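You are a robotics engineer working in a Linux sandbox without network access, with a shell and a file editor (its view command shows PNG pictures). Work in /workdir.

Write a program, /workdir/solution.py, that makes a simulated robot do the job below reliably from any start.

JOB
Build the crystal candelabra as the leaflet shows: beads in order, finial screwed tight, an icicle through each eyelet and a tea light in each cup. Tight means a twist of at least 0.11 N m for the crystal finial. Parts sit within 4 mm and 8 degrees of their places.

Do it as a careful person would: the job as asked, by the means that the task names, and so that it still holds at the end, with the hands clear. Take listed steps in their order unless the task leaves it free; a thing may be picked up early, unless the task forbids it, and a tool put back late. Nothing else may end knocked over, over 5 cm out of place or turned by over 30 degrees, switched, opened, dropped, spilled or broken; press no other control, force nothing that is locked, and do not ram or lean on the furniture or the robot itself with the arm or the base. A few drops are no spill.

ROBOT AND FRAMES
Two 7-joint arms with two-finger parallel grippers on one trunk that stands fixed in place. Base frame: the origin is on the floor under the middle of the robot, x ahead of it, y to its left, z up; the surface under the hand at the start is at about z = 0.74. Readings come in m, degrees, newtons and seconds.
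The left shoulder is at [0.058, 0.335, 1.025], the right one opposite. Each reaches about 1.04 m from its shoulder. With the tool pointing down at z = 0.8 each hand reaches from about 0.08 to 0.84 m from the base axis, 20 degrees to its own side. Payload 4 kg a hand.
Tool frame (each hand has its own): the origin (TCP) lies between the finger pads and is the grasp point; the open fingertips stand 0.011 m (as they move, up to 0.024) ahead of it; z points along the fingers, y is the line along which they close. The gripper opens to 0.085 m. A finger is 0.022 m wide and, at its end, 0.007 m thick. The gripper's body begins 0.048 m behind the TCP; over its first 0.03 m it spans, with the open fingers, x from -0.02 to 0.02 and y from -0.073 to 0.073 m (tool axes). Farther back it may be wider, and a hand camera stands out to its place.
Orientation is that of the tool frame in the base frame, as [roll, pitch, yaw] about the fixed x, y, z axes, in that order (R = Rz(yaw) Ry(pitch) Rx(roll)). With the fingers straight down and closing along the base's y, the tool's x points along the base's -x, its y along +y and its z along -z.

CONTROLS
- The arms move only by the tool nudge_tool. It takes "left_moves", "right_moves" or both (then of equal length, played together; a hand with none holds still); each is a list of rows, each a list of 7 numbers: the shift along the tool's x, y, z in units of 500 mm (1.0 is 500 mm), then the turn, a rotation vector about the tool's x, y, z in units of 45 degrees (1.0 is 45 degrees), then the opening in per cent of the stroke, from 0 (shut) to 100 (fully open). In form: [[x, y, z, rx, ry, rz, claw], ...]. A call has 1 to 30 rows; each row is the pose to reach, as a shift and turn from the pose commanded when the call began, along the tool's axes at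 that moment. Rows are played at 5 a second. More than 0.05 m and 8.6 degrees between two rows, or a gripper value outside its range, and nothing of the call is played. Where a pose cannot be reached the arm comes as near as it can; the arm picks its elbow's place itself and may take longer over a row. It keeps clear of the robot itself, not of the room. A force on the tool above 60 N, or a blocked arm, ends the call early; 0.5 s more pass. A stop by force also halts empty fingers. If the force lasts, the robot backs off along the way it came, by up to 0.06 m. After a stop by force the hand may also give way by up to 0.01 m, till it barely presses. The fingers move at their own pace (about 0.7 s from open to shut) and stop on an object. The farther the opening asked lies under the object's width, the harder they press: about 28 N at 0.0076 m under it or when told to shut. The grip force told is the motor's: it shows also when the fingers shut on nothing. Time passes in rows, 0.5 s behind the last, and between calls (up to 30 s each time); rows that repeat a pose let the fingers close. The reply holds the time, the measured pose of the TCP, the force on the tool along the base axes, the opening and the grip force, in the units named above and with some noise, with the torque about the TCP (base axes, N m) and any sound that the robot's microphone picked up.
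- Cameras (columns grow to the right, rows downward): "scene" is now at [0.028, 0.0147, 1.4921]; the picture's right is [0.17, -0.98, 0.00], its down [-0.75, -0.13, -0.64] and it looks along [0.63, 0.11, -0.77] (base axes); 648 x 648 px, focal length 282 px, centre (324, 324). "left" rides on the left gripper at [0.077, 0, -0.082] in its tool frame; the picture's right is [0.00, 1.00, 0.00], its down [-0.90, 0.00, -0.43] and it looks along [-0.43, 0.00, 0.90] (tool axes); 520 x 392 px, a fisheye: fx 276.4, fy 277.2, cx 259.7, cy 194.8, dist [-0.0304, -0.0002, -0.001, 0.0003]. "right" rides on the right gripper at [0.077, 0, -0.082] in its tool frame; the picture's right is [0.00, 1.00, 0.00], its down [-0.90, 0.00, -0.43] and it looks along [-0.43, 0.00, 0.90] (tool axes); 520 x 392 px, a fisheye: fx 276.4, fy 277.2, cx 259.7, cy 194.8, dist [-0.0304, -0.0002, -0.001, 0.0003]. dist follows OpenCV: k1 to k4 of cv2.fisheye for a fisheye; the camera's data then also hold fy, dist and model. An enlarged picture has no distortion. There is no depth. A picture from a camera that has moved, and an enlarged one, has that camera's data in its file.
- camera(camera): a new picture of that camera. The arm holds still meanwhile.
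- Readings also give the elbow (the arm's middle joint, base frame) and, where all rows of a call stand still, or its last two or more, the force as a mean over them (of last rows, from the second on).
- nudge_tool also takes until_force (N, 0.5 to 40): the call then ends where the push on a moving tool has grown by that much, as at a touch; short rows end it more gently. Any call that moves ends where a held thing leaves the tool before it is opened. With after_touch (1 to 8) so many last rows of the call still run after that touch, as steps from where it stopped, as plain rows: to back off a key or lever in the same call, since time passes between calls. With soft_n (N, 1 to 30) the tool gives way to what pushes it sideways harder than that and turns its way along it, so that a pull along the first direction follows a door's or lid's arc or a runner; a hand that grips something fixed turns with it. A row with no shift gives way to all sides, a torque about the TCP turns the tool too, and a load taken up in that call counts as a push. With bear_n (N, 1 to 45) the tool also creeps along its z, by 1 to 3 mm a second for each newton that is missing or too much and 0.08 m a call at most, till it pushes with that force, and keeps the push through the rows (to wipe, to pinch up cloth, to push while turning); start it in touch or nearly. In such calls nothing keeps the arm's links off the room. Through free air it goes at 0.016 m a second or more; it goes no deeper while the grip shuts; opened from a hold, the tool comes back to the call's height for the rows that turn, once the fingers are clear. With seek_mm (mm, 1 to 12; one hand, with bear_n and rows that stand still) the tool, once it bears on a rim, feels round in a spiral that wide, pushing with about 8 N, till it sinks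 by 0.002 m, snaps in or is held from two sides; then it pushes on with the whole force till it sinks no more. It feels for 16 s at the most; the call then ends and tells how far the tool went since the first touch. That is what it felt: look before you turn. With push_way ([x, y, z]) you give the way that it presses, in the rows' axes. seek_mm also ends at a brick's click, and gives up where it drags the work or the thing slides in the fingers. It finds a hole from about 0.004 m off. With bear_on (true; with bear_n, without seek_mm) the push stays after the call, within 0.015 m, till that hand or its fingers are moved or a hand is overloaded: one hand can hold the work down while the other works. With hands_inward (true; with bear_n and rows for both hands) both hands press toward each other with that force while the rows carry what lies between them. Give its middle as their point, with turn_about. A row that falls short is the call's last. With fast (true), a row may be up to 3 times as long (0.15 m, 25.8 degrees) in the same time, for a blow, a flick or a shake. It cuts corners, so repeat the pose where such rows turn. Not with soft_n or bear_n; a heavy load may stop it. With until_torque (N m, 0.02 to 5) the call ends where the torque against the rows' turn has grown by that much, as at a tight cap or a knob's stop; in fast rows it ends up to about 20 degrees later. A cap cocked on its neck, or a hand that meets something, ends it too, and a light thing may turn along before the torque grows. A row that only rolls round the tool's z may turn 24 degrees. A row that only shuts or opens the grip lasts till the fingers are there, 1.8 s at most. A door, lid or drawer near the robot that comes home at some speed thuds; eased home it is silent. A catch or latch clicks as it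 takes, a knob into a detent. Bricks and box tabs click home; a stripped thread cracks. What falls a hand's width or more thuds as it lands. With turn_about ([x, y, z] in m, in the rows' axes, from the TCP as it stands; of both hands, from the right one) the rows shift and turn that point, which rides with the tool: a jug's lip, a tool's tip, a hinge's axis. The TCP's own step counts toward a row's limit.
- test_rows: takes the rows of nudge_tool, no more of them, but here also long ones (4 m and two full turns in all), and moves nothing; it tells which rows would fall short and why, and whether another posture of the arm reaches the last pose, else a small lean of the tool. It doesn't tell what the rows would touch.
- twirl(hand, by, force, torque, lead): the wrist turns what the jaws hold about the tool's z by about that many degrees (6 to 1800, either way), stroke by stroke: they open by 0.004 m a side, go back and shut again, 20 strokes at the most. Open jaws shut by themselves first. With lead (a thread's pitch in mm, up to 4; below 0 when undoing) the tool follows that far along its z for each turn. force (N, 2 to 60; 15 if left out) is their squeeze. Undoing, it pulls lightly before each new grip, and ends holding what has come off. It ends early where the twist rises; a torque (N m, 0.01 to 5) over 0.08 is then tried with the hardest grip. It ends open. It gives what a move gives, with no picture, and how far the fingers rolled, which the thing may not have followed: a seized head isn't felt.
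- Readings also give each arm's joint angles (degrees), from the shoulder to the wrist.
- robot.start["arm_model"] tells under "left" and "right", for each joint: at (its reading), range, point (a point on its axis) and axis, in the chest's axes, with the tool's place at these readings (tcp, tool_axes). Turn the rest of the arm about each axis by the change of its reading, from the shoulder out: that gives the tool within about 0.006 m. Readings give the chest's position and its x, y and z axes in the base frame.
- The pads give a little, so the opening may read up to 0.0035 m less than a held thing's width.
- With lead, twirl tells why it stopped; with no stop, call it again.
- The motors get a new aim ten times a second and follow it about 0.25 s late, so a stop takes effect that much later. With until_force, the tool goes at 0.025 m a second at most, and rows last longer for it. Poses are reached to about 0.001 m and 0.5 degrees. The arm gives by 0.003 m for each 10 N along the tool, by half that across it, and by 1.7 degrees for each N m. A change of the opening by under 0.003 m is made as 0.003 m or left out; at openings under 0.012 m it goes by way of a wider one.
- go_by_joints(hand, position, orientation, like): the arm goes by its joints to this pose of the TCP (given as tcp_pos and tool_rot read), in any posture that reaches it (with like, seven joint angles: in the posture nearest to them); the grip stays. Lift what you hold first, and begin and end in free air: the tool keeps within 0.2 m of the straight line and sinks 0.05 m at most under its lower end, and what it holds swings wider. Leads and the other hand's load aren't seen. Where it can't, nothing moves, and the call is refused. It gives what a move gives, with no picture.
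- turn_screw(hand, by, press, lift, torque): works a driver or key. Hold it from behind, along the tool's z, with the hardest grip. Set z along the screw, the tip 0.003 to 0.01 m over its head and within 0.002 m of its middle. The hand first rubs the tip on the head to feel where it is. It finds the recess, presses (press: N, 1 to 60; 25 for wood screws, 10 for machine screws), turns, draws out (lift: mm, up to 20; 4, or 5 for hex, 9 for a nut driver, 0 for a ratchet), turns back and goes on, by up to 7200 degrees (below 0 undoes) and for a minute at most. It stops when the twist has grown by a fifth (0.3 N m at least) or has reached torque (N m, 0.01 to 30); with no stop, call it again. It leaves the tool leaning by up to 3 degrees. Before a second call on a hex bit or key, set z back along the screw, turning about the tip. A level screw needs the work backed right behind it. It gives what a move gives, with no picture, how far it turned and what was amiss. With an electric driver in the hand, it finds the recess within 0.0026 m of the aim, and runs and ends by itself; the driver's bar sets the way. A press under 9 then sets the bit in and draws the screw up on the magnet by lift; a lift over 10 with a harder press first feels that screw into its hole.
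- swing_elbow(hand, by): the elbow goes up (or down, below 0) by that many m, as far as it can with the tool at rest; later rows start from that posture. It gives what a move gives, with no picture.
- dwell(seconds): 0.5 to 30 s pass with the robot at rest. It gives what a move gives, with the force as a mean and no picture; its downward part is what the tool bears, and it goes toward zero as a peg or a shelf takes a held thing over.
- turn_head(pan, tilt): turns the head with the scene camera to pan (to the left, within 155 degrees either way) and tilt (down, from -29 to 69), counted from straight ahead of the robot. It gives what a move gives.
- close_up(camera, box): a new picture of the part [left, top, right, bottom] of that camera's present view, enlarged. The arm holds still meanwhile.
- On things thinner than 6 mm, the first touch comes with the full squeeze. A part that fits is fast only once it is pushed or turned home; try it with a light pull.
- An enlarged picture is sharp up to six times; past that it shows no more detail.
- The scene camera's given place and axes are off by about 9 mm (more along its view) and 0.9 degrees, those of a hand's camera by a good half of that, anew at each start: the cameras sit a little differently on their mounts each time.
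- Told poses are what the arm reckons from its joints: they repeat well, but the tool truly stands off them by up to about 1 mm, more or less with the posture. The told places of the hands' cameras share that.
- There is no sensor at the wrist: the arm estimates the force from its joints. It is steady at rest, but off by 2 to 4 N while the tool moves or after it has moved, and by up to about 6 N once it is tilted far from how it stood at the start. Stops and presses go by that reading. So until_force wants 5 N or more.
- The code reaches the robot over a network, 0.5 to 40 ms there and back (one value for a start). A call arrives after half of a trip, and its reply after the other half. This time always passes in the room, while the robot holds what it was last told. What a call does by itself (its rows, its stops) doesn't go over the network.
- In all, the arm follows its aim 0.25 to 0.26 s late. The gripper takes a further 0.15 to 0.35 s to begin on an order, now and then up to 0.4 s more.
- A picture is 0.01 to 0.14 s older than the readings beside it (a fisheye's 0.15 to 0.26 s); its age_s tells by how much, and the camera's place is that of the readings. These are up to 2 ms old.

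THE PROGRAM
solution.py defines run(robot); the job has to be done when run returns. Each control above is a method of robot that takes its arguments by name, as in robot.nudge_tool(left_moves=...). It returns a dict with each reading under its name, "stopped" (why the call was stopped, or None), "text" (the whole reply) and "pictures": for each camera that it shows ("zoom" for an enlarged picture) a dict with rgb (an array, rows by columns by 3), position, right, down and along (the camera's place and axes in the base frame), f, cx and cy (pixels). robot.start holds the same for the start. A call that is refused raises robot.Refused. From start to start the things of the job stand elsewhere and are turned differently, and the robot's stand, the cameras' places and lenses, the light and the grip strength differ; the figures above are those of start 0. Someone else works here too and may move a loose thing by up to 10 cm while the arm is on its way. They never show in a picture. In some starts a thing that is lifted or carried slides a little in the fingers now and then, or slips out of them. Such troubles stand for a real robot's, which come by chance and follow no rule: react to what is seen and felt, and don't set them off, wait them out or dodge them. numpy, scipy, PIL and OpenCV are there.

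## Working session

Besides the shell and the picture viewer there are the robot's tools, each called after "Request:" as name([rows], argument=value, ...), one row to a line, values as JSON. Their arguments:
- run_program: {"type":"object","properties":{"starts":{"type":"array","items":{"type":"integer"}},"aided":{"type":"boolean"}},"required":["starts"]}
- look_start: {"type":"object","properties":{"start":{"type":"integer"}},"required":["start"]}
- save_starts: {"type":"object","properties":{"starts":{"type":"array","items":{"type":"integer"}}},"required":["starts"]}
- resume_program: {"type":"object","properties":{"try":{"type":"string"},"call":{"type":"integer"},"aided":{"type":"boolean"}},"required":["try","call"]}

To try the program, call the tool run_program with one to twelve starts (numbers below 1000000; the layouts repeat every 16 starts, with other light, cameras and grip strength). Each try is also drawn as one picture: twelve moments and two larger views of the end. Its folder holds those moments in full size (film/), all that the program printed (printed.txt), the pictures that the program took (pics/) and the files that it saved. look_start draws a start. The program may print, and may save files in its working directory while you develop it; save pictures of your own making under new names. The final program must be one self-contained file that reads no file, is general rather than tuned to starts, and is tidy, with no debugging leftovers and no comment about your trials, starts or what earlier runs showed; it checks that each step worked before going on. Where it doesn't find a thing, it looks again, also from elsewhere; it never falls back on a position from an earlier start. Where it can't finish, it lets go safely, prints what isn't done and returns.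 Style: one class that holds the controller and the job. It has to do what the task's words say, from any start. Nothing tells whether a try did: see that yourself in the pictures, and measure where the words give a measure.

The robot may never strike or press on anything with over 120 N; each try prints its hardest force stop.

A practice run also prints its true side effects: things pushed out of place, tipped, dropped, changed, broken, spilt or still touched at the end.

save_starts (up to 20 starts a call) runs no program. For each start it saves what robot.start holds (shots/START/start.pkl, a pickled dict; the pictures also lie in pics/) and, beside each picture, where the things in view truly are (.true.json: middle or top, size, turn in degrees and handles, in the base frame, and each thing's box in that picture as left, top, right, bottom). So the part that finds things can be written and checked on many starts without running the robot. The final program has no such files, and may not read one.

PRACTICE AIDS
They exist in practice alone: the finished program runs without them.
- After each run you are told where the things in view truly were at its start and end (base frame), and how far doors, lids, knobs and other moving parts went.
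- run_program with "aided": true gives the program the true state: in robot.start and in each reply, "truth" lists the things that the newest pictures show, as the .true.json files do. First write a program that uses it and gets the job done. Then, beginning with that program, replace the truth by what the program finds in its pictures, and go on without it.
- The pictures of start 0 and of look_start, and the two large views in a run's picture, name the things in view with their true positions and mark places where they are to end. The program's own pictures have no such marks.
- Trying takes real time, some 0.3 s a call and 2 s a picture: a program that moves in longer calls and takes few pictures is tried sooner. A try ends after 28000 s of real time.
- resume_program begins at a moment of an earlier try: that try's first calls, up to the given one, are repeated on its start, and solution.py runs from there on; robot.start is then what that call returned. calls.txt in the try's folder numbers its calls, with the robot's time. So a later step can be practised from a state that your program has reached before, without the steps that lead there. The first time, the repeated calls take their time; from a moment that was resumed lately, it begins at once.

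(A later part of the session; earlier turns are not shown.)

Request:
run_program(starts=[0,11,1,4])

```text
start 0: the program ran to its end; ended at 1246 s after 764 calls; force stops 0; side effects: none; picture: runs/015_start0/film.png
truly, at the start (base frame, m): candelabra base middle [0.586, 0.063, 0.84], turned -88.0 degrees; silver stem foot middle [0.73, 0.079, 0.76], turned 65.0 degrees; teal crystal bead middle [0.432, -0.057, 0.762], turned -127.0 degrees; rhinestone spacer middle [0.649, -0.032, 0.753], turned 116.0 degrees; clear crystal ball middle [0.729, -0.246, 0.767], turned 61.0 degrees; rhinestone spacer middle [0.411, 0.073, 0.753], turned 153.0 degrees; candelabra crown middle [0.614, 0.319, 0.757], turned -88.0 degrees; teal crystal bead middle [0.665, -0.304, 0.762], turned -38.0 degrees; crystal peg cup middle [0.406, -0.186, 0.757], turned 114.0 degrees; gold tea light middle [0.383, 0.277, 0.764], turned -176.0 degrees; teal icicle middle [0.555, 0.175, 0.787], turned -88.0 degrees; crystal peg cup middle [0.575, -0.214, 0.765], turned 150.0 degrees; gold tea light middle [0.471, 0.258, 0.767], turned 94.0 degrees; teal icicle middle [0.597, 0.176, 0.787], turned -88.0 degrees; crystal peg cup middle [0.569, -0.111, 0.765], turned 148.0 degrees; gold tea light middle [0.433, 0.503, 0.759], turned 141.0 degrees
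truly, at the end (base frame, m): candelabra base middle [0.586, 0.062, 0.84], turned -88.0 degrees; silver stem foot middle [0.586, 0.062, 0.774], turned 58.0 degrees; teal crystal bead middle [0.586, 0.062, 0.905], turned -139.0 degrees; rhinestone spacer middle [0.586, 0.061, 0.82], turned 137.0 degrees; clear crystal ball middle [0.586, 0.062, 0.844], turned 93.0 degrees; rhinestone spacer middle [0.585, 0.062, 0.868], turned -150.0 degrees; candelabra crown middle [0.586, 0.062, 0.882], turned -88.0 degrees; teal crystal bead middle [0.586, 0.062, 0.801], turned 16.0 degrees; crystal peg cup middle [0.508, 0.061, 0.893], turned -145.0 degrees; gold tea light middle [0.588, -0.016, 0.92], turned 133.0 degrees; teal icicle middle [0.642, 0.009, 0.865], turned -99.0 degrees; crystal peg cup middle [0.584, 0.14, 0.893], turned 99.0 degrees; gold tea light middle [0.663, 0.065, 0.92], turned 86.0 degrees; teal icicle middle [0.532, 0.005, 0.865], turned -101.0 degrees; crystal peg cup middle [0.663, 0.064, 0.893], turned -109.0 degrees; gold tea light middle [0.584, 0.139, 0.92], turned 107.0 degrees
built 20 calls 764

start 11: the program ran to its end; ended at 589 s after 436 calls; force stops 0; side effects: none; picture: runs/015_start11/film.png
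truly, at the start (base frame, m): candelabra base middle [0.465, 0.04, 0.84], turned -93.0 degrees; silver stem foot middle [0.564, 0.001, 0.761], turned 89.0 degrees; teal crystal bead middle [0.424, -0.129, 0.762], turned 170.0 degrees; rhinestone spacer middle [0.617, 0.058, 0.749], turned -17.0 degrees; clear crystal ball middle [0.552, -0.212, 0.767], turned -156.0 degrees; rhinestone spacer middle [0.468, -0.266, 0.753], turned -80.0 degrees; candelabra crown middle [0.512, 0.293, 0.757], turned -93.0 degrees; teal crystal bead middle [0.295, 0.009, 0.762], turned -18.0 degrees; crystal peg cup middle [0.316, -0.331, 0.759], turned 14.0 degrees; gold tea light middle [0.298, 0.139, 0.767], turned 1.0 degrees; teal icicle middle [0.443, 0.154, 0.787], turned -93.0 degrees; crystal peg cup middle [0.359, 0.081, 0.765], turned 167.0 degrees; gold tea light middle [0.348, 0.248, 0.767], turned -11.0 degrees; teal icicle middle [0.485, 0.152, 0.787], turned -93.0 degrees; crystal peg cup middle [0.316, -0.14, 0.762], turned -83.0 degrees; gold tea light middle [0.283, 0.271, 0.764], turned -169.0 degrees
truly, at the end (base frame, m): candelabra base middle [0.466, 0.039, 0.84], turned -93.0 degrees; silver stem foot middle [0.466, 0.039, 0.774], turned -108.0 degrees; teal crystal bead middle [0.466, 0.039, 0.905], turned -166.0 degrees; rhinestone spacer middle [0.467, 0.039, 0.82], turned 19.0 degrees; clear crystal ball middle [0.467, 0.039, 0.844], turned -119.0 degrees; rhinestone spacer middle [0.466, 0.038, 0.868], turned -48.0 degrees; candelabra crown middle [0.466, 0.039, 0.882], turned -93.0 degrees; teal crystal bead middle [0.467, 0.039, 0.801], turned 11.0 degrees; crystal peg cup middle [0.316, -0.331, 0.759], turned 14.0 degrees; gold tea light middle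 [0.298, 0.139, 0.767], turned 1.0 degrees; teal icicle middle [0.443, 0.154, 0.787], turned -93.0 degrees; crystal peg cup middle [0.359, 0.081, 0.765], turned 167.0 degrees; gold tea light middle [0.348, 0.248, 0.767], turned -11.0 degrees; teal icicle middle [0.485, 0.152, 0.787], turned -93.0 degrees; crystal peg cup middle [0.316, -0.14, 0.762], turned -83.0 degrees; gold tea light middle [0.283, 0.27, 0.764], turned -169.0 degrees
built 7 calls 436

start 1: the program ran to its end; ended at 850 s after 494 calls; force stops 0; side effects: cb icicle0 is still touched; picture: runs/015_start1/film.png
truly, at the start (base frame, m): candelabra base middle [0.62, -0.063, 0.84], turned -94.0 degrees; silver stem foot middle [0.659, -0.283, 0.761], turned 12.0 degrees; teal crystal bead middle [0.688, -0.422, 0.762], turned 37.0 degrees; rhinestone spacer middle [0.751, -0.051, 0.753], turned 104.0 degrees; clear crystal ball middle [0.71, -0.358, 0.767], turned 154.0 degrees; rhinestone spacer middle [0.436, -0.39, 0.753], turned 29.0 degrees; candelabra crown middle [0.678, 0.259, 0.757], turned 166.0 degrees; teal crystal bead middle [0.578, -0.244, 0.762], turned 8.0 degrees; crystal peg cup middle [0.434, -0.223, 0.765], turned -149.0 degrees; gold tea light middle [0.518, 0.028, 0.767], turned -98.0 degrees; teal icicle middle [0.6, 0.051, 0.787], turned -94.0 degrees; crystal peg cup middle [0.462, -0.329, 0.762], turned -44.0 degrees; gold tea light middle [0.519, 0.082, 0.767], turned -100.0 degrees; teal icicle middle [0.642, 0.048, 0.787], turned -94.0 degrees; crystal peg cup middle [0.47, -0.103, 0.765], turned 175.0 degrees; gold tea light middle [0.517, 0.338, 0.764], turned -136.0 degrees
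truly, at the end (base frame, m): candelabra base middle [0.612, -0.057, 0.84], turned -102.0 degrees; silver stem foot middle [0.613, -0.056, 0.774], turned 151.0 degrees; teal crystal bead middle [0.613, -0.058, 0.801], turned 72.0 degrees; rhinestone spacer middle [0.612, -0.057, 0.868], turned 94.0 degrees; clear crystal ball middle [0.612, -0.057, 0.844], turned 177.0 degrees; rhinestone spacer middle [0.612, -0.057, 0.82], turned 105.0 degrees; candelabra crown middle [0.613, -0.057, 0.882], turned 78.0 degrees; teal crystal bead middle [0.612, -0.057, 0.905], turned 15.0 degrees; crystal peg cup middle [0.434, -0.223, 0.765], turned -149.0 degrees; gold tea light middle [0.518, 0.028, 0.767], turned -98.0 degrees; teal icicle middle [0.481, -0.401, 1.009], turned -148.0 degrees; crystal peg cup middle [0.462, -0.329, 0.762], turned -44.0 degrees; gold tea light middle [0.519, 0.082, 0.767], turned -100.0 degrees; teal icicle middle [0.642, 0.048, 0.787], turned -94.0 degrees; crystal peg cup middle [0.47, -0.103, 0.765], turned 175.0 degrees; gold tea light middle [0.517, 0.339, 0.764], turned -136.0 degrees
built 9 calls 494

start 4: the program ran to its end; ended at 384 s after 333 calls; force stops 0; side effects: none; picture: runs/015_start4/film.png
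truly, at the start (base frame, m): candelabra base middle [0.497, 0.143, 0.84], turned -77.0 degrees; silver stem foot middle [0.58, 0.208, 0.761], turned -169.0 degrees; teal crystal bead middle [0.581, -0.108, 0.762], turned -150.0 degrees; rhinestone spacer middle [0.617, 0.105, 0.753], turned 64.0 degrees; clear crystal ball middle [0.778, -0.126, 0.759], turned -140.0 degrees; rhinestone spacer middle [0.404, 0.102, 0.753], turned -104.0 degrees; candelabra crown middle [0.455, 0.426, 0.757], turned -94.0 degrees; teal crystal bead middle [0.563, -0.041, 0.762], turned -125.0 degrees; crystal peg cup middle [0.489, -0.048, 0.765], turned -7.0 degrees; gold tea light middle [0.308, 0.384, 0.767], turned -62.0 degrees; teal icicle middle [0.444, 0.247, 0.787], turned -77.0 degrees; crystal peg cup middle [0.366, 0.094, 0.765], turned 104.0 degrees; gold tea light middle [0.25, 0.486, 0.765], turned -145.0 degrees; teal icicle middle [0.485, 0.256, 0.787], turned -77.0 degrees; crystal peg cup middle [0.419, -0.222, 0.765], turned -150.0 degrees; gold tea light middle [0.277, 0.228, 0.764], turned 26.0 degrees
truly, at the end (base frame, m): candelabra base middle [0.497, 0.143, 0.84], turned -77.0 degrees; silver stem foot middle [0.497, 0.143, 0.774], turned -133.0 degrees; teal crystal bead middle [0.496, 0.143, 0.801], turned -120.0 degrees; rhinestone spacer middle [0.496, 0.142, 0.82], turned 70.0 degrees; clear crystal ball middle [0.497, 0.143, 0.844], turned -118.0 degrees; rhinestone spacer middle [0.404, 0.102, 0.753], turned -104.0 degrees; candelabra crown middle [0.455, 0.426, 0.757], turned -94.0 degrees; teal crystal bead middle [0.563, -0.041, 0.762], turned -125.0 degrees; crystal peg cup middle [0.489, -0.048, 0.765], turned -7.0 degrees; gold tea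 light middle [0.308, 0.384, 0.767], turned -62.0 degrees; teal icicle middle [0.444, 0.247, 0.787], turned -77.0 degrees; crystal peg cup middle [0.366, 0.094, 0.765], turned 104.0 degrees; gold tea light middle [0.25, 0.486, 0.765], turned -145.0 degrees; teal icicle middle [0.485, 0.256, 0.787], turned -77.0 degrees; crystal peg cup middle [0.419, -0.222, 0.765], turned -150.0 degrees; gold tea light middle [0.277, 0.228, 0.764], turned 26.0 degrees
built 3 calls 333
```

```bash
cd /workdir; ls; ls runs | tail -12; wc -l src/*.py dev/*.py; cat src/e_control.py
```

```text
all_scene.png
dev
m.jpg
m2.jpg
o1.txt
o2.txt
pics
runs
shots
solution.py
src
start0
012_start1
012_start10
012_start11
012_start4
012_start6
012_start8
013_start0
014_start0
015_start0
015_start1
015_start11
015_start4
   101 src/a_geometry.py
   182 src/b_shapes.py
   236 src/c_vision.py
   231 src/c_wsearch.py
   179 src/d_arm.py
   329 src/e_control.py
   353 src/f_job.py
    55 dev/cal0.py
  1611 dev/core.py
    11 dev/dbg.py
    20 dev/devbot.py
    37 dev/dry.py
    28 dev/exp.py
    50 dev/full.py
    17 dev/grid.py
    56 dev/lib0.py
    12 dev/lm.py
    11 dev/mont.py
     8 dev/pm.py
    15 dev/t1.py
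    16 dev/t10.py
    11 dev/t11.py
    14 dev/t12.py
     9 dev/t13.py
    13 dev/t14.py
    14 dev/t15.py
    14 dev/t16.py
    15 dev/t2.py
     8 dev/t3.py
    23 dev/t4.py
    16 dev/t5.py
    18 dev/t6.py
    17 dev/t7.py
    30 dev/t8.py
    12 dev/t9.py
    70 dev/vt.py
  3842 total


# --------------------------------------------------------------------------- job

WALL, BERTHS = -0.54, {"left": 0.44, "right": -0.34}
# Survey stations: the camera's place on the mat (away from the robot, toward the hand's
# own side), the way it faces (degrees toward that side) and the tool's lean.
STATIONS = [(-0.10, 0.20, 50, 12), (-0.03, -0.04, 90, 0), (-0.03, 0.13, 90, 0), (-0.03, 0.28, 90, 5),
            (0.11, 0.28, 180, -8), (0.11, 0.08, 200, -12), (-0.03, 0.22, 270, 10)]
ELSEWHERE = [(0, 0, 0, 0), (-0.06, 0.05, 25, 0), (0.05, 0.03, -25, 0)]


def step(kind, host, at, entry):
    """A part's place in the frame of an earlier part, and the height over it at which it first meets that part."""
    return SimpleNamespace(kind=kind, host=host, T=pose(np.array(at) * MM), entry=entry * MM)


# The leaflet's order.  Hosts are counted in this order too, from the base as 0.
STEM = [("foot", 13), ("bead", 39), ("spacer", 67), ("ball", 77), ("spacer", 115), ("crown", 125), ("bead", 143),
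        ("finial", 171)]
STEPS = ([step(kind, 0, (0, 0, z), 183 - z) for kind, z in STEM]
         + [step("icicle", 6, (*at, -40), 48) for at in EYELETS]
         + [step("cup", 6, (*at, 2), 13) for at in SOCKETS]
         + [step("light", 13 + i, (0, 0, 25), 10) for i in range(4)])
FIXTURES = {"base": 1, "icicle rack": 1, "cup rack": 1}
TORQUE = 0.16
AWKWARD = 7


class Candelabra:
    """The controller of the two arms and the job that it does with them."""

    def __init__(self, robot):
        self.robot = robot
        self.state = dict(robot.start)
        self.lens = dict(robot.start["pictures"])
        self.opening = {hand: STROKE for hand in SIDE}
        self.mount = {}
        self.parked = set()
        self.held = None
        self.mat = None
        self.scenery, self.built, self.loose = [], [], []
        self.surveys = 0

    # ---- controls

    def call(self, name, **arguments):
        reply = getattr(self.robot, name)(**arguments)
        self.state.update(reply)
        return reply

    def tool(self, hand):
        R = Rotation.from_euler("xyz", self.state[hand + "_tool_rot"], degrees=True).as_matrix()
        return pose(self.state[hand + "_tcp_pos"], R)

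    def width(self, hand):
        return round(float(np.clip(self.state[hand + "_grip_width"], 0, STROKE)), 3)

    def play(self, hand, poses, **options):
        """Runs the hand through poses; tells why it stopped early, if it did."""
        while poses:
            origin, rows = inverse(self.tool(hand)), []
            for T in poses[:28]:
                row = origin @ T
                rows.append([*(row[:3, 3] / 0.5).tolist(), *(np.degrees(turn_vector(row[:3, :3])) / 45).tolist(),
                             100 * self.opening[hand] / STROKE])
            stopped = self.call("nudge_tool", **{hand + "_moves": rows}, **options)["stopped"]
            if stopped:
                return stopped
            poses = poses[28:]
            if poses and not self.is_at(hand, T, 8 * MM, 1.4):
                return "fell short"
        return None

    def is_at(self, hand, T, distance, degrees):
        off = inverse(T) @ self.tool(hand)
        return np.linalg.norm(off[:3, 3]) < distance and np.degrees(np.linalg.norm(turn_vector(off[:3, :3]))) < degrees

    def move(self, hand, goal, row=0.02, **options):
        """A straight move that has to arrive."""
        stopped = self.play(hand, glide(self.tool(hand), goal, row) + [goal] * 2, **options)
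        if stopped or not self.is_at(hand, goal, 4 * MM, 2):
            raise Trouble(f"the {hand} hand did not arrive ({stopped})")

    def set_opening(self, hand, width):
        self.opening[hand] = float(np.clip(width, 0, STROKE))
        self.play(hand, [self.tool(hand)] * 3)

    # ---- room to move

    def things(self):
        return self.scenery + self.built + self.loose

    def wall_gap(self, points):
        return apply(inverse(self.mat), points)[..., 1] - WALL

    def berth(self, hand):
        return np.array([shoulder(hand)[0] + 0.42, apply(self.mat, [0, BERTHS[hand], 0])[1], 1.05])

    def obstacles(self, hand, things=None):
        """Points on the things and round the berth of the other hand."""
        other = self.berth(OTHER[hand])
        return np.vstack([cloud_of(self.things() if things is None else things),
                          box_surface(other - [0.11, 0.11, 0.03], other + [0.11, 0.11, 0.4], 0.025)], dtype=np.float32)

    def body(self, hand):
        """The hand with what it holds, as boxes in the tool frame."""
        boxes = hand_boxes(max(self.width(hand), round(self.opening[hand], 3)))
        if self.held is None or self.held.hand != hand:
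            return boxes
        cloud = apply(self.held.grip, shape(self.held.kind).cloud)
        return np.concatenate([boxes, [[cloud.min(0), cloud.max(0)]]])

    def room(self, T, boxes, cloud, enough=0.04):
        """The least gap between boxes on the tool and the things, the table or the wall."""
        corners = apply(T, box_corners(boxes))
        floor = (corners[:, 2] - floor_under(corners, self.mat)).min()
        return min(floor, self.wall_gap(corners).min() - 0.01, gap_to(T, boxes, cloud, enough))

    def wrist_follows(self, hand, path):
        """Whether the last joint stays in its range along a path from where the hand is."""
        joint = np.unwrap(posture(hand, np.array([self.tool(hand), *path])).joints[6], period=360)
        joint += 360 * round((self.state[hand + "_joint angles"][6] - joint[0]) / 360)
        return abs(joint[-1]) < 168 and np.abs(joint).max() < max(172, abs(joint[0]) + 12)

    def raised(self, hand, T, height):
        """A pose above T, drawn to or from the shoulder as far as the arm needs."""
        above = shifted(T, UP * max(0.0, height - T[2, 3]))
        inward = unit((shoulder(hand) - T[:3, 3]) * [1, 1, 0])
        options = np.array([shifted(above, inward * d) for d in either_way(0.2, 0.01)])
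        return options[np.argmax(np.minimum(ease(hand, options), min(1.0, ease(hand, T))))]

    def route(self, hand, goal, margin=0.02):
        """The lowest clear path to a pose that the arm can follow."""
        start, boxes, cloud = self.tool(hand), self.body(hand), self.obstacles(hand)
        ends = [(T[:3, 3], self.room(T, boxes, cloud)) for T in (start, goal)]
        limit = min(0.0, ease(hand, start), ease(hand, goal)) - 3
        shortest = wrap(tilt_and_yaw(goal[:3, :3])[1] - tilt_and_yaw(start[:3, :3])[1])
        best = (-margin / 2, None)
        for back, height, level in product((0, 0.07), [0, *np.arange(0.84, 1.13, 0.04)], (False, True)):
            if 0 < height < min(start[2, 3], goal[2, 3]):
                continue
            outer = [T @ pose((0, 0, -back)) for T in (start, goal)]
            tops = [pose(T[:3, 3], tool_turn(tilt_and_yaw(T[:3, :3])[1])) if level else T for T in outer]
            corners = [start, outer[0], *(self.raised(hand, T, height) for T in tops), outer[1], goal]
            for wind in (shortest, shortest - 360 * np.sign(shortest)):
                legs = [(a, b, wind if i == 2 else None) for i, (a, b) in enumerate(zip(corners, corners[1:]))
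                        if i == 2 or not np.allclose(a, b)]
                fine = [T for a, b, w in legs for T in glide(a, b, 0.012, w)]
                if ease(hand, np.array(fine)).min() < limit or not self.wrist_follows(hand, fine):
                    continue
                spare = 0.0
                for T in fine:
                    needed = min(margin, *(gap - MM + 0.1 * np.linalg.norm(T[:3, 3] - p) for p, gap in ends))
                    spare = min(spare, self.room(T, boxes, cloud, margin) - needed)
                    if spare <= best[0]:
                        break
                else:
                    best = (spare, [T for a, b, w in legs for T in [*glide(a, b, 0.035, w), b]])
                    if spare > -2 * MM:
                        return best[1]
        if best[1] is None:
            raise Trouble(f"no clear way for the {hand} hand")
        return best[1]

    def travel(self, hand, goal):
        """Takes the hand to a pose round everything that is known, and lets it settle."""
        self.parked.discard(hand)
        path = self.route(hand, goal) + [goal] * 2
        while path:
            self.mind_elbow(hand)
            count = 8 if self.wall_gap(self.state[hand + "_elbow"]) < 0.2 else 22
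            count += 5 * (len(path) <= count + 5)
            part, path = path[:count], path[count:]
            stopped = self.play(hand, part)
            if stopped or not self.is_at(hand, part[-1], 8 * MM, 3):
                raise Trouble(f"the {hand} hand did not arrive ({stopped})")

    def mind_elbow(self, hand):
        """In free air, brings a strayed elbow back up and away from the wall."""
        T, elbow = self.tool(hand), np.array(self.state[hand + "_elbow"])
        wanted = posture(hand, T)
        strayed = (np.linalg.norm(elbow - wanted.elbow) > 0.08
                   or self.wall_gap(elbow) < min(0.11, self.wall_gap(wanted.elbow) - 0.025))
        if (strayed and wanted.ahead > 0.02 and abs(wanted.joints[6] - self.state[hand + "_joint angles"][6]) < 60
                and abs(wanted.joints[6]) < 170 and self.room(T, self.body(hand), self.obstacles(hand)) > 0.035):
            with suppress(self.robot.Refused):
                self.call("go_by_joints", hand=hand, position=self.state[hand + "_tcp_pos"],
                          orientation=self.state[hand + "_tool_rot"], like=[float(joint) for joint in wanted.joints])

    def park(self, hand):
        """Takes a hand out of the other's way."""
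        if hand not in self.parked:
            options = np.array([pose(self.berth(hand), tool_turn(azimuth)) for azimuth in range(0, 360, 15)])
            joint = np.clip(self.state[hand + "_joint angles"][6], -110, 110)
            self.travel(hand, options[np.argmin(np.abs(posture(hand, options).joints[6] - joint))])
            self.parked.add(hand)

    # ---- cameras

    def view_of(self, camera, picture):
        return SimpleNamespace(rgb=picture["rgb"], f=picture["f"], centre=np.array([picture["cx"], picture["cy"]]) - 0.5,
                               T=told_pose(picture) @ self.mount.get(camera, np.eye(4)), blurred={}, held=[],
                               hands=[(self.tool(hand), self.width(hand)) for hand in SIDE])

    def zoom(self, camera, box):
        reply = self.call("close_up", camera=camera, box=[int(round(side)) for side in box])
        return self.view_of(camera, reply["pictures"]["zoom"])

    def eye(self, hand, T):
        return T @ CAMERA @ self.mount.get(hand, np.eye(4))

    def look(self, hand, point, radius):
        """An enlarged picture of the space within radius of a point."""
        local = apply(inverse(self.eye(hand, self.tool(hand))), point)
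        centre = fisheye_pixels(self.lens[hand], local)
        half = np.clip(self.lens[hand]["f"] * radius / np.linalg.norm(local), 44, 180)
        centre = np.clip(centre, half, np.array(self.lens[hand]["rgb"].shape[1::-1]) - half)
        return self.zoom(hand, [*(centre - half), *(centre + half)])

    def in_hand(self, T):
        return [] if self.held is None else [thing(self.held.kind, T @ self.held.grip)]

    def look_twice(self, hand, T, point, radius, hiders):
        """Pictures of a level ring round a point from the two best places near T."""
        probes = np.array([point + radius * about_z(yaw)[:, 0] for yaw in range(0, 360, 30)])
        boxes, cloud, places = self.body(hand), self.obstacles(hand), []
        needed = min(0.012, self.room(T, boxes, cloud) - 2 * MM)
        for shift in product(either_way(0.054, 0.018), either_way(0.054, 0.018), (0, 0.025)):
            V = shifted(T, shift)
            eye = self.eye(hand, V)
            pixels = fisheye_pixels(self.lens[hand], apply(inverse(eye), probes))
            seen = ((pixels > 25) & (pixels < np.array(self.lens[hand]["rgb"].shape[1::-1]) - 25)).all(1)
            seen &= ~behind_hands(probes, eye[:3, 3], [(V, self.width(hand))], 3 * MM)
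            seen &= ~behind_things(probes, eye[:3, 3], hiders + self.in_hand(V))
            if ease(hand, V) > -1:
                places.append((seen.mean() - 2 * np.linalg.norm(shift), V, eye[:3, 3] - point))
        chosen = []
        for _ in range(2):
            places.sort(key=lambda place: -place[0] - sum(min(angle(place[2], way), 16) / 25 for *_, way in chosen))
            chosen += islice((place for place in places if self.room(place[1], boxes, cloud) > needed), 1)
        views = []
        for _, V, _ in chosen[::-1]:
            self.travel(hand, V)
            views.append(self.look(hand, point, radius + 0.022))
        return views

    # ---- survey

    def find_mat(self):
        for pan, tilt in [(None, None), (0, 55), (20, 55), (-20, 55), (0, 40)]:
            if pan is not None:
                self.call("turn_head", pan=pan, tilt=tilt)
            self.mat = mat_in(self.view_of("scene", self.call("camera", camera="scene")["pictures"]["scene"]))
            if self.mat is not None:
                return
        raise Trouble("the mat was not found")

    def station(self, hand, away, aside, azimuth, lean):
        """A tool pose that holds the camera high over a place of the mat, or as near as is easy."""
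        side, cloud = SIDE[hand], self.obstacles(hand)
        for change, inward in product(either_way(30, 15), either_way(0.24, 0.02)):
            R = tool_turn(heading(self.mat) + side * azimuth + change, lean)
            T = pose(apply(self.mat, [away - inward, side * aside, 0.39]) - R @ CAMERA[:3, 3], R)
            if (ease(hand, T) > 2 and abs(posture(hand, T).joints[6]) < 145
                    and self.room(T, self.body(hand), cloud) > 0.03):
                return T
        return None

    def scan(self, hand):
        """Pictures of the table from the hand's stations; the first scan also calibrates its camera."""
        self.park(OTHER[hand])
        self.opening[hand] = STROKE
        views, wide, spots = [], [], np.zeros((0, 3))
        for place in np.add(STATIONS, ELSEWHERE[self.surveys % len(ELSEWHERE)]):
            T = self.station(hand, *place)
            if T is None:
                continue
            self.travel(hand, T)
            if hand not in self.mount:
                wide.append(self.call("camera", camera=hand)["pictures"][hand])
            eye = self.eye(hand, T)
            for column, row in product((140, 260, 380), (65, 185)):
                ray = eye[:3, :3] @ fisheye_rays(self.lens[hand], np.array([[column, row]]))[0]
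                spot = apply(inverse(self.mat), eye[:3, 3] + ray * (MAT_TOP - eye[2, 3]) / ray[2])
                if -0.24 < spot[0] < 0.42 and -0.68 < spot[1] < 0.68:
                    views.append(self.zoom(hand, [column - 65, row - 65, column + 65, row + 65]))
        if wide:
            mount, spots = mounting_error(wide)
            if len(spots) < 100:
                raise Trouble(f"the {hand} camera could not be calibrated")
            self.mount[hand] = mount
            for view in views:
                view.T = view.T @ mount
        return views, spots

    def survey(self):
        """Finds everything on the table anew."""
        if self.mat is None:
            self.find_mat()
        views, spots = zip(*(self.scan(hand) for hand in sorted(SIDE, key=self.parked.__contains__)))
        self.surveys += 1
        self.make_out(sum(views, []), np.vstack(spots))

    def make_out(self, views, spots):
        self.mat = fit(thing("mat", self.mat), views, (), 12 * MM, 1.5 * MM,
                       leeway([0.02, 0.02, 1e-5], [0.001, 0.001, 5])).T
        leaflet = [item for item in self.scenery if item.kind == "leaflet"] or leaflet_in(spots, self.mat, views)
        layers = edge_layers(views, self.mat)
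        fixtures = {item.kind: item for item in search(views, layers, self.mat, FIXTURES, leaflet)}
        self.scenery = leaflet + [item for kind, item in fixtures.items() if kind != "base"]
        if len(fixtures) < len(FIXTURES):
            raise Trouble("not found: " + ", ".join(FIXTURES.keys() - fixtures))
        base = fit(stood_up(fixtures["base"]), best_views(views, fixtures["base"], 6), self.built[1:], stiffness=UPRIGHT)
        self.built = self.built or [base]
        self.follow(self.built[0], base.T @ pose(R=about_z(90 * round(heading(inverse(base.T) @ self.built[0].T) / 90))))
        wanted = Counter(step.kind for step in self.steps_left())
        self.loose = icicles_in(fixtures["icicle rack"], views)
        wanted["icicle"] = max(0, wanted["icicle"] - len(self.loose))
        self.loose += search(views, layers, self.mat, wanted, self.things())

    def follow(self, part, T):
        """Notes that the candelabra stands so that this part of it is at T."""
        change = T @ inverse(part.T)
        for item in self.built:
            item.T = change @ item.T

    def steps_left(self):
        return STEPS[max(0, len(self.built) - 1):]
```

```bash
cd /workdir; cat src/f_job.py; cat dev/full.py
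```

```text
    # ---- planning

    def effort(self, hand, tools, kind, floor):
        """The strain of tool poses, infinite under a floor or under the berth of the other hand."""
        lowest = (tools[..., 2, :3] @ box_corners(padded_hand(girth(kind))[:2]).T).min(-1) + tools[..., 2, 3]
        aside = SIDE[hand] * (tools[..., 1, 3] - self.berth(OTHER[hand])[1])
        wrist = aside - SIDE[hand] * 0.4 * tools[..., 1, 2]
        return strain(hand, tools, (lowest > floor + MM) & (aside > 0.23) & (wrist > 0.18))

    def clear(self, path, width, cloud):
        return all(self.room(T, padded_hand(width), cloud, 2 * MM) > MM for T in path)

    def passes(self, hand, T, rise, width, opening, cloud):
        """Whether the open hand gets to a grip and away again."""
        lifted, back = way_out(T, rise)
        return (self.clear([T], width, cloud) and self.clear([T, back], width + opening, cloud)
                and self.clear(glide(T, lifted, 0.012) + glide(lifted, back, 0.015), width + opening, cloud)
                and ease(hand, np.array([lifted, back])).min() > 0)

    def plan(self, item, goals, entry=0.0, hands=SIDE, things=None):
        """The cheapest hand, grip and tool poses that take a part to one of the goals, or None."""
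        kind, width, rise = item.kind, girth(item.kind), rise_of(item)
        others = without(self.things() if things is None else things, item)
        options = [grip for grip in grips(kind)
                   if kind != "finial" or not entry or grip.pitch == 0 and abs(grip.T[0, 3]) < MM]
        starts = np.concatenate([spins(kind, T) for T in [item.T, upturned(item)][:1 + (kind in EITHER_END)]])
        frames, drops = np.array([grip.T for grip in options])[:, None], [max(0, entry - grip.free) for grip in options]
        picks, places = starts @ frames, goals @ frames
        places[..., 2, 3] += np.array(drops)[:, None]
        own = np.array([grip.cost + (drop / 0.035) ** 2 for grip, drop in zip(options, drops)])
        movable = cloud_of([other for other in others if other.kind in BANDS and not among(other, self.built)])
        floor = floor_under(cloud_of([item])[1:], self.mat).min()
        best = SimpleNamespace(cost=np.inf)
        for hand in hands:
            cloud = self.obstacles(hand, others)
            turning = np.linalg.norm(picks[..., :3, :3] - self.tool(hand)[:3, :3], axis=(-2, -1))
            pick_costs = self.effort(hand, picks, kind, floor) + turning * (0.6 if len(hands) == 1 else 0.05)
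            place_costs = self.effort(hand, places, kind, MAT_TOP) + 0.3 * (hand in self.parked)
            bounds, tried = own + pick_costs.min(1) + place_costs.min(1), Counter()

            def crowding(T):
                return 1.5 * (1 - gap_to(T, padded_hand(width + GAPE), movable, 7 * MM) / (7 * MM))

            def at_pick(T):
                if not self.passes(hand, T, rise, width, GAPE, cloud):
                    return np.inf
                part = shape(kind).cloud
                box, carried = np.array([[part.min(0), part.max(0)]]), way_out(T, rise)[1] @ inverse(T) @ item.T
                return crowding(T) if gap_to(carried, box, cloud, 3 * MM) > 2 * MM else np.inf

            def at_place(T):
                above = shifted(T, UP * max(0.02, entry - drops[i] + 0.012))
                fits = (self.passes(hand, T, 0.02, width, RELEASE, cloud) and ease(hand, above) > 0
                        and self.clear(glide(T, above, 0.015), width, cloud))
                return crowding(T) if fits else np.inf

            for i in np.argsort(bounds):
                if bounds[i] >= best.cost - 0.1:
                    break
                tried[options[i].pitch, options[i].lift] += 1
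                if tried[options[i].pitch, options[i].lift] > 2:
                    continue
                pick, cost = cheapest(picks[i], own[i] + pick_costs[i], at_pick, best.cost - place_costs[i].min())
                if pick is not None:
                    twist = np.abs(posture(hand, places[i]).joints[6] - posture(hand, pick).joints[6]) / 400
                    place, cost = cheapest(places[i], cost + place_costs[i] + twist, at_place, best.cost)
                    if place is not None:
                        best = SimpleNamespace(cost=cost, hand=hand, grip=options[i], pick=pick, place=place, drop=drops[i])
        return best if best.cost < np.inf else None

    def finished(self):
        """The parts of the candelabra as far as it is built, and as the rest is to be."""
        parts = list(self.built)
        for step in self.steps_left():
            parts.append(thing(step.kind, parts[step.host].T @ step.T))
        return parts

    def final_plan(self, item, others):
        """A plan that takes a part to its place, among others and what will be built by then."""
        index, step = next(pair for pair in enumerate(STEPS, 1) if pair[0] >= len(self.built) and pair[1].kind == item.kind)
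        parts = self.finished()
        return self.plan(item, spins(item.kind, parts[index].T), step.entry, things=parts[:index] + others)

    def free_spots(self, item):
        """Roomy places on the mat that the hand on a part's side can reach, the best first."""
        grid = apply(self.mat, list(product(np.arange(-0.135, 0.136, 0.015), np.arange(-0.345, 0.346, 0.015), [0])))
        hand = "left" if apply(inverse(self.mat), middle(item))[1] > 0.05 else "right"
        reach = np.array([[pose(spot + UP * 0.1, tool_turn(azimuth)) for azimuth in (0, 180)] for spot in grid])
        gap = cKDTree(cloud_of(without(self.things(), item))[:, :2]).query(grid[:, :2])[0] - shape(item.kind).radius
        worth = np.minimum(gap, 0.05) - 0.03 * np.linalg.norm(grid - middle(item), axis=1)
        usable = (gap > 0.008) & (self.effort(hand, reach, item.kind, MAT_TOP).min(1) < 1.5)
        while usable.any():
            spot = grid[usable][np.argmax(worth[usable])]
            usable &= np.linalg.norm(grid - spot, axis=1) > 0.05
            yield spot

    def standing(self, item):
        """Goals that stand a part up on the mat where it can be taken to its place."""
        others = without(self.scenery + self.loose, item)
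        plans = ((spot, self.final_plan(thing(item.kind, pose(spot)), others)) for spot in self.free_spots(item))
        spots = (spot for spot, plan in plans if plan is not None and plan.cost < AWKWARD)
        return np.array([T for spot in islice(spots, 4) for T in spins(item.kind, pose(spot))])

    def lying(self, item, upright):
        """Goals that lay a part down on the mat as it lies now, turned so that it can be taken to upright goals."""
        others, goals = without(self.things(), item), []
        for spot, yaw in product(islice(self.free_spots(item), 4), range(0, 360, 45)):
            laid = thing(item.kind, shifted(template(item.kind, round(tilt_of(item)), yaw)[0], spot))
            plan = self.plan(laid, upright, things=others)
            if plan is not None and plan.cost < AWKWARD:
                goals += list(spins(item.kind, laid.T)[::12])
            if len(goals) > 6:
                break
        return np.array(goals)

    # ---- handling

    def measure(self, item, views):
        """Where a loose part is seen to be, close to where it was."""
        others = around_of(item, self.things())
        upright = item.kind == "icicle" and tilt_of(item) < 10
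        seen = fit(item, views, others, 3 * MM, stiffness=UPRIGHT if upright else leeway(5 * MM, 10))
        if item.kind in ROUND and (seen.score < 0.5 or angle(seen.T[:3, 2], item.T[:3, 2]) > 6):
            seen = find_axis(seen, views, others)
        if seen.score < 0.36:
            raise Trouble(f"the {item.kind} is not where it was")
        return stood_up(seen) if tilt_of(seen) < 7 and item.kind != "crown" else seen

    def take(self, item, goals, entry, plan):
        """Picks a part up for one of the goals; gives the final plan, or None if a close look spoils it."""
        hand, kind, rise = plan.hand, item.kind, rise_of(item)
        self.park(OTHER[hand])
        self.opening[hand] = girth(kind) + GAPE
        views = self.look_twice(hand, way_out(plan.pick, rise)[1], middle(item), shape(kind).radius,
                                around_of(item, self.things()))
        seen = self.measure(item, views)
        item.T = settled(seen, self.mat).T
        plan = self.plan(item, goals, entry, [hand])
        if plan is None:
            return None
        lifted, back = way_out(plan.pick, rise)
        self.travel(hand, back)
        self.move(hand, shifted(plan.pick, UP * 0.02) if rise > 0.02 else lifted, until_force=9)
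        again = fit(seen, [self.look(hand, middle(item), shape(kind).radius + 0.012)], around_of(item, self.things()),
                    stiffness=leeway([3 * MM, 3 * MM, 0.1 * MM], [0.1, 0.1, 3]))
        slip = (middle(again) - middle(seen)) * [1, 1, 0]
        if again.score < 0.3 or np.linalg.norm(slip) > 4 * MM:
            raise Trouble(f"the {kind} is not where it was")
        self.move(hand, shifted(plan.pick, slip), 0.004, until_force=9)
        self.set_opening(hand, girth(kind) - SQUEEZE)
        if not -3.5 * MM < self.width(hand) - girth(kind) < 3.5 * MM:
            raise Trouble(f"the {kind} is not between the fingers")
        if (plan.pick @ inverse(plan.grip.T))[:3, 2] @ again.T[:3, 2] < 0:
            again.T = upturned(again)
        self.loose = without(self.loose, item)
        self.held = SimpleNamespace(kind=kind, hand=hand, grip=centred(kind, inverse(self.tool(hand)) @ again.T),
                                    source=self.tool(hand), rise=rise)
        lifted, back = way_out(self.tool(hand), rise)
        self.carry([*glide(self.tool(hand), lifted, 0.01), *glide(lifted, back, 0.02)])
        return plan

    def carry(self, poses, **options):
        """Moves the held part; tells whether it met something on the way."""
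        hand = self.held.hand
        stopped = self.play(hand, poses, **options)
        if self.width(hand) < girth(self.held.kind) - 4 * MM:
            raise Trouble(f"the {self.held.kind} slipped out")
        return stopped

    def check_grip(self):
        """Measures how the held part sits in the fingers."""
        hand, T = self.held.hand, self.tool(self.held.hand)
        item, = self.in_hand(T)
        views = [self.look(hand, middle(item), shape(item.kind).radius + 0.012)]
        seen = fit(item, views, stiffness=leeway([MM, MM, MM], [1, 4, 1], T[:3, :3]))
        if seen.score < 0.3:
            raise Trouble(f"the {item.kind} is not seen in the fingers")
        self.held.grip = inverse(T) @ seen.T

    def aim(self, seat):
        """The tool pose that puts the held part at a seat with the least turn."""
        part = self.tool(self.held.hand) @ self.held.grip
        R = swing(part[:3, 2], seat[:3, 2]) @ part[:3, :3]
        if self.held.kind == "crown":
            R = seat[:3, :3] @ about_z(90 * round(heading(inverse(seat) @ part) / 90))
        return pose(seat[:3, 3], R) @ inverse(self.held.grip)

    def lower(self, goal, start):
        """Lowers the held part from a height over its goal, slowly at both ends; gives the height that is left."""
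        hand = self.held.hand
        heights = [start]
        while heights[-1] > -MM:
            heights.append(heights[-1] - (1.5 if heights[-1] > start - 0.012 or heights[-1] < 0.008 else 4.5) * MM)
        for part in (heights[:2] + heights[1:2], heights[2:]):
            if self.carry([shifted(goal, UP * max(height, -MM)) for height in part], until_force=6):
                break
        return self.tool(hand)[2, 3] - goal[2, 3]

    def let_go(self):
        """Opens the fingers a little and draws the hand back; gives the part that it held."""
        hand = self.held.hand
        item, = self.in_hand(self.tool(hand))
        self.set_opening(hand, girth(item.kind) + RELEASE)
        self.held = None
        self.withdraw(hand)
        return item

    def withdraw(self, hand):
        lifted, back = way_out(self.tool(hand), 0.02)
        self.play(hand, [*glide(self.tool(hand), lifted, 0.007), *glide(lifted, back, 0.02)])

    def set_down(self, plan):
        """Puts the held part on the mat."""
        hand = self.held.hand
        self.travel(hand, way_out(plan.place, 0.02)[1])
        self.move(hand, shifted(plan.place, UP * 0.02))
        self.check_grip()
        goal = self.aim(plan.place @ inverse(plan.grip.T))
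        self.lower(goal, 0.012)
        item = self.let_go()
        self.loose.append(settled(item, self.mat))

    def move_to(self, item, goals):
        plan = self.plan(item, goals) if len(goals) else None
        plan = plan and self.take(item, goals, 0.0, plan)
        if plan:
            self.set_down(plan)
        return bool(plan)

    def shift(self, item):
        """Moves a part to a free spot, upright if that can be done; tells whether it could be moved at all."""
        upright = self.standing(item) if item.kind != "icicle" else []
        return len(upright) and (self.move_to(item, upright)
                                 or tilt_of(item) > 40 and self.move_to(item, self.lying(item, upright)))

    def make_way(self, item):
        """Moves a part that cannot be taken as it is needed, or else what lies next to it."""
        beside = sorted(around_of(item, self.loose), key=lambda other: np.linalg.norm(middle(other) - middle(item)))
        if not any(self.shift(other) for other in [item, *beside]):
            raise Trouble(f"the {item.kind} cannot be reached")

    def fetch(self, step):
        """Picks up a part for a step."""
        goals = spins(step.kind, self.built[step.host].T @ step.T)
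        for attempt in range(6):
            parts = [item for item in self.loose if item.kind == step.kind]
            if not parts:
                raise Trouble(f"no {step.kind} was found")
            plans = [(item, self.plan(item, goals, step.entry)) for item in parts]
            plans = sorted((pair for pair in plans if pair[1]), key=lambda pair: pair[1].cost)
            if not plans:
                self.make_way(parts[0])
            elif attempt or plans[0][1].cost < AWKWARD or not self.shift(plans[0][0]):
                if plan := self.take(plans[0][0], goals, step.entry, plans[0][1]):
                    return plan
        raise Trouble(f"no {step.kind} could be picked up")

    def find_seat(self, step, T):
        """Looks from near T at the place where the held part goes in."""
        host = self.built[step.host]
        mouth, radius = apply(host.T @ step.T, UP * step.entry), 0.022 if step.kind == "light" else 0.009
        others = without(self.built, host)
        views = self.look_twice(self.held.hand, T, mouth, radius, others)
        for view in views:
            view.held = self.in_hand(view.hands[list(SIDE).index(self.held.hand)][0])
        seen = fit(host, views, others, 3 * MM, stiffness=leeway(4 * MM, 0.01), near=(mouth, radius + 0.02))
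        if seen.score < 0.35:
            raise Trouble(f"the place of the {step.kind} is not where it was")
        self.follow(host, seen.T)
        return seen.T @ step.T

    def insert(self, step, plan):
        """Brings the held part to its seat."""
        hand, start = plan.hand, step.entry - plan.drop + 5 * MM
        above = shifted(plan.place, UP * (start + 7 * MM))
        for _ in range(3):
            seat = shifted(self.find_seat(step, above), UP * plan.drop)
            self.travel(hand, shifted(self.aim(seat), UP * start))
            self.check_grip()
            goal = self.aim(seat)
            if self.lower(goal, start) < (step.entry + MM if step.kind == "finial" else 2.5 * MM):
                return
            above = shifted(goal, UP * (start + 7 * MM))
            self.carry(glide(self.tool(hand), above, 0.01))
        raise Trouble(f"the {step.kind} does not go in")

    def screw_tight(self, hand):
        self.held = None
        for _ in range(6):
            reply = self.call("twirl", hand=hand, by=1440, lead=1, torque=TORQUE)
            print(reply["text"])
            if reply["stopped"]:
                break
        self.opening[hand] = self.width(hand)
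        self.withdraw(hand)

    def confirm(self, step, hand):
        """Looks whether a step's part sits in its place, and adds it to the candelabra."""
        due = thing(step.kind, self.built[step.host].T @ step.T)
        views = self.look_twice(hand, self.tool(hand), middle(due), shape(step.kind).width, self.built)
        seen = fit(due, views, self.built, 3 * MM, stiffness=leeway(3 * MM, 5))
        if seen.score < 0.3 or np.linalg.norm(middle(seen) - middle(due)) > 3.5 * MM:
            raise Trouble(f"the {step.kind} is not in its place")
        self.built.append(stood_up(seen) if step.kind in ("crown", "cup") else due)

    def clear_round_base(self):
        """Moves away the parts that could not be taken from under the crown."""
        for item in list(self.loose):
            near = np.linalg.norm(middle(item) - self.built[0].T[:3, 3]) < 0.17
            if near and item.kind != "crown" and self.final_plan(item, self.scenery) is None:
                self.shift(item)

    def build(self, step):
        if step.kind == "crown":
            self.clear_round_base()
        plan = self.fetch(step)
        self.insert(step, plan)
        if step.kind == "finial":
            self.screw_tight(plan.hand)
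        else:
            self.let_go()
        self.confirm(step, plan.hand)

    def recover(self):
        """Puts back what is still held, frees the hands and looks at everything again."""
        held = self.held
        if held is not None and self.width(held.hand) > girth(held.kind) - 4 * MM:
            lifted, back = way_out(held.source, held.rise)
            if self.tool(held.hand)[2, 3] > lifted[2, 3]:
                self.travel(held.hand, back)
            self.play(held.hand, glide(self.tool(held.hand), lifted, 0.01) + glide(lifted, held.source, 0.003), until_force=6)
            self.loose.append(self.let_go())
        self.held = None
        for hand in SIDE.keys() - self.parked:
            if self.tool(hand)[2, 3] < 1.0:
                self.set_opening(hand, max(self.opening[hand], self.width(hand) + RELEASE))
                self.withdraw(hand)
        self.survey()

    def run(self):
        sure, troubles = False, 0
        while self.steps_left() and troubles < 2:
            try:
                if not sure:
                    self.recover()
                sure = True
                self.build(self.steps_left()[0])
            except (Trouble, self.robot.Refused) as trouble:
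                print("Looking again:", trouble)
                sure, troubles = False, troubles + 1
        for hand in SIDE:
            self.park(hand)
from vt import *
import inspect,io
_fit=core.fit
class Full(Dev):
    KEEP=('mat','scenery','built','loose','mount','parked','opening','held','surveys','lens')
    def __init__(s,robot):
        super().__init__(robot); s.ims=[]; s.labels=[]; s.pics=[]; s.sheetno=0
        def fit2(item,views,others=(),*a,**k):
            r=_fit(item,views,others,*a,**k); who=inspect.stack(0)[1].function
            if who in('measure','take','check_grip','find_seat','confirm','inspect_part','seen_at'):
                R=s.tool(s.held.hand)[:3,:3] if who=='check_grip' else np.eye(3)
                d=R.T@(middle(r)-middle(item))*1e3; w=R.T@np.degrees(turn_vector(r.T[:3,:3]@item.T[:3,:3].T))
                s.log(f'  fit {who} {item.kind} {r.score:.2f} n{r.support/max(r.score,.01):.0f} d{d.round(1)} w{w.round(1)}')
                near=k.get('near'); crop=(near[0],near[1]) if near else (middle(r),shape(r.kind).radius*1.15+.006)
                for v in views:
                    s.ims.append(draw(v,[r],others,size=260,crop=crop)); s.labels.append(f'{s.n} {who} {r.score:.2f}'); v.blurred={}
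                s.pics.append(dict(n=s.n,who=who,item=item.T.copy(),kind=item.kind,res=r.T.copy(),others=[(o.kind,o.T.copy()) for o in others],views=[slimj(v) for v in views],a=a,k=k))
            return r
        core.fit=fit2; core.print=s.say
    def say(s,*a): s.log('PRINT',*a)
    def call(s,name,**k):
        r=super().call(name,**k)
        if r.get('heard'): s.log('HEARD',r['heard'])
        return r
    def flush(s,name):
        if s.ims: sheet(s.ims,6,f's{s.sheetno:02d}_{name}.jpg',s.labels); pickle.dump(s.pics,open(f's{s.sheetno:02d}.pkl','wb')); s.sheetno+=1
        s.ims=[]; s.labels=[]; s.pics=[]
    def make_out(s,views,spots):
        pickle.dump(dict(views=[slimj(v) for v in views],spots=spots,mat=s.mat,scenery=s.scenery,built=s.built,loose=s.loose),open(f'scan{s.surveys}.pkl','wb'))
        super().make_out(views,spots); s.log('world',' '.join(f'{i.kind}{np.round(middle(i)[:2],3).tolist()}'+(f'@{tilt(i):.0f}' if tilt(i)>1 else '') for i in s.loose+s.built[:1]))
    def take(s,item,goals,entry,plan):
        s.log('take',item.kind,middle(item).round(3),f'tilt {tilt(item):.0f}','seat' if entry else 'aside',plan.hand,plan.grip.pitch,f'{plan.cost:.1f}')
        p=super().take(item,goals,entry,plan); lean=lambda T:angle(T[:3,2],-UP)
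        s.log(' took',p and f'pitch {p.grip.pitch} lift {p.grip.lift} lean {lean(p.pick):.0f},{lean(p.place):.0f} drop {p.drop*1e3:.0f} w {s.state[p.hand+"_grip_width"]} F {s.state[p.hand+"_gripper_force"]}'); return p
    def lower(s,goal,start):
        r=super().lower(goal,start); h=s.held.hand; s.log(f' lower left {r*1e3:.1f} off',((s.tool(h)[:2,3]-goal[:2,3])*1e3).round(1),s.state[h+'_force']); return r
    def build(s,step):
        pickle.dump({k:getattr(s,k) for k in s.KEEP},open(f'ck{s.n}.pkl','wb')); s.log('STEP',len(s.built),step.kind,f'real {time.time()-s.t0:.0f} cpu {time.process_time():.0f}')
        try: super().build(step)
        finally: s.flush(step.kind)
def slimj(v):
    d=dict(vars(v)); d['blurred']={}; d['rgb']=cv2.imencode('.jpg',v.rgb,[1,97])[1]; return d
def go(robot,ck=None,cls=Full):
    c=cls(robot)
    try:
        if ck:
            vars(c).update(pickle.load(open(ck,'rb'))); rec=c.recover; c.recover=lambda:setattr(c,'recover',rec)
        c.run()
    except Exception: c.log(traceback.format_exc())
    finally: c.flush('end'); c.dump(); print('built',len(c.built)-1,'calls',c.n)
```

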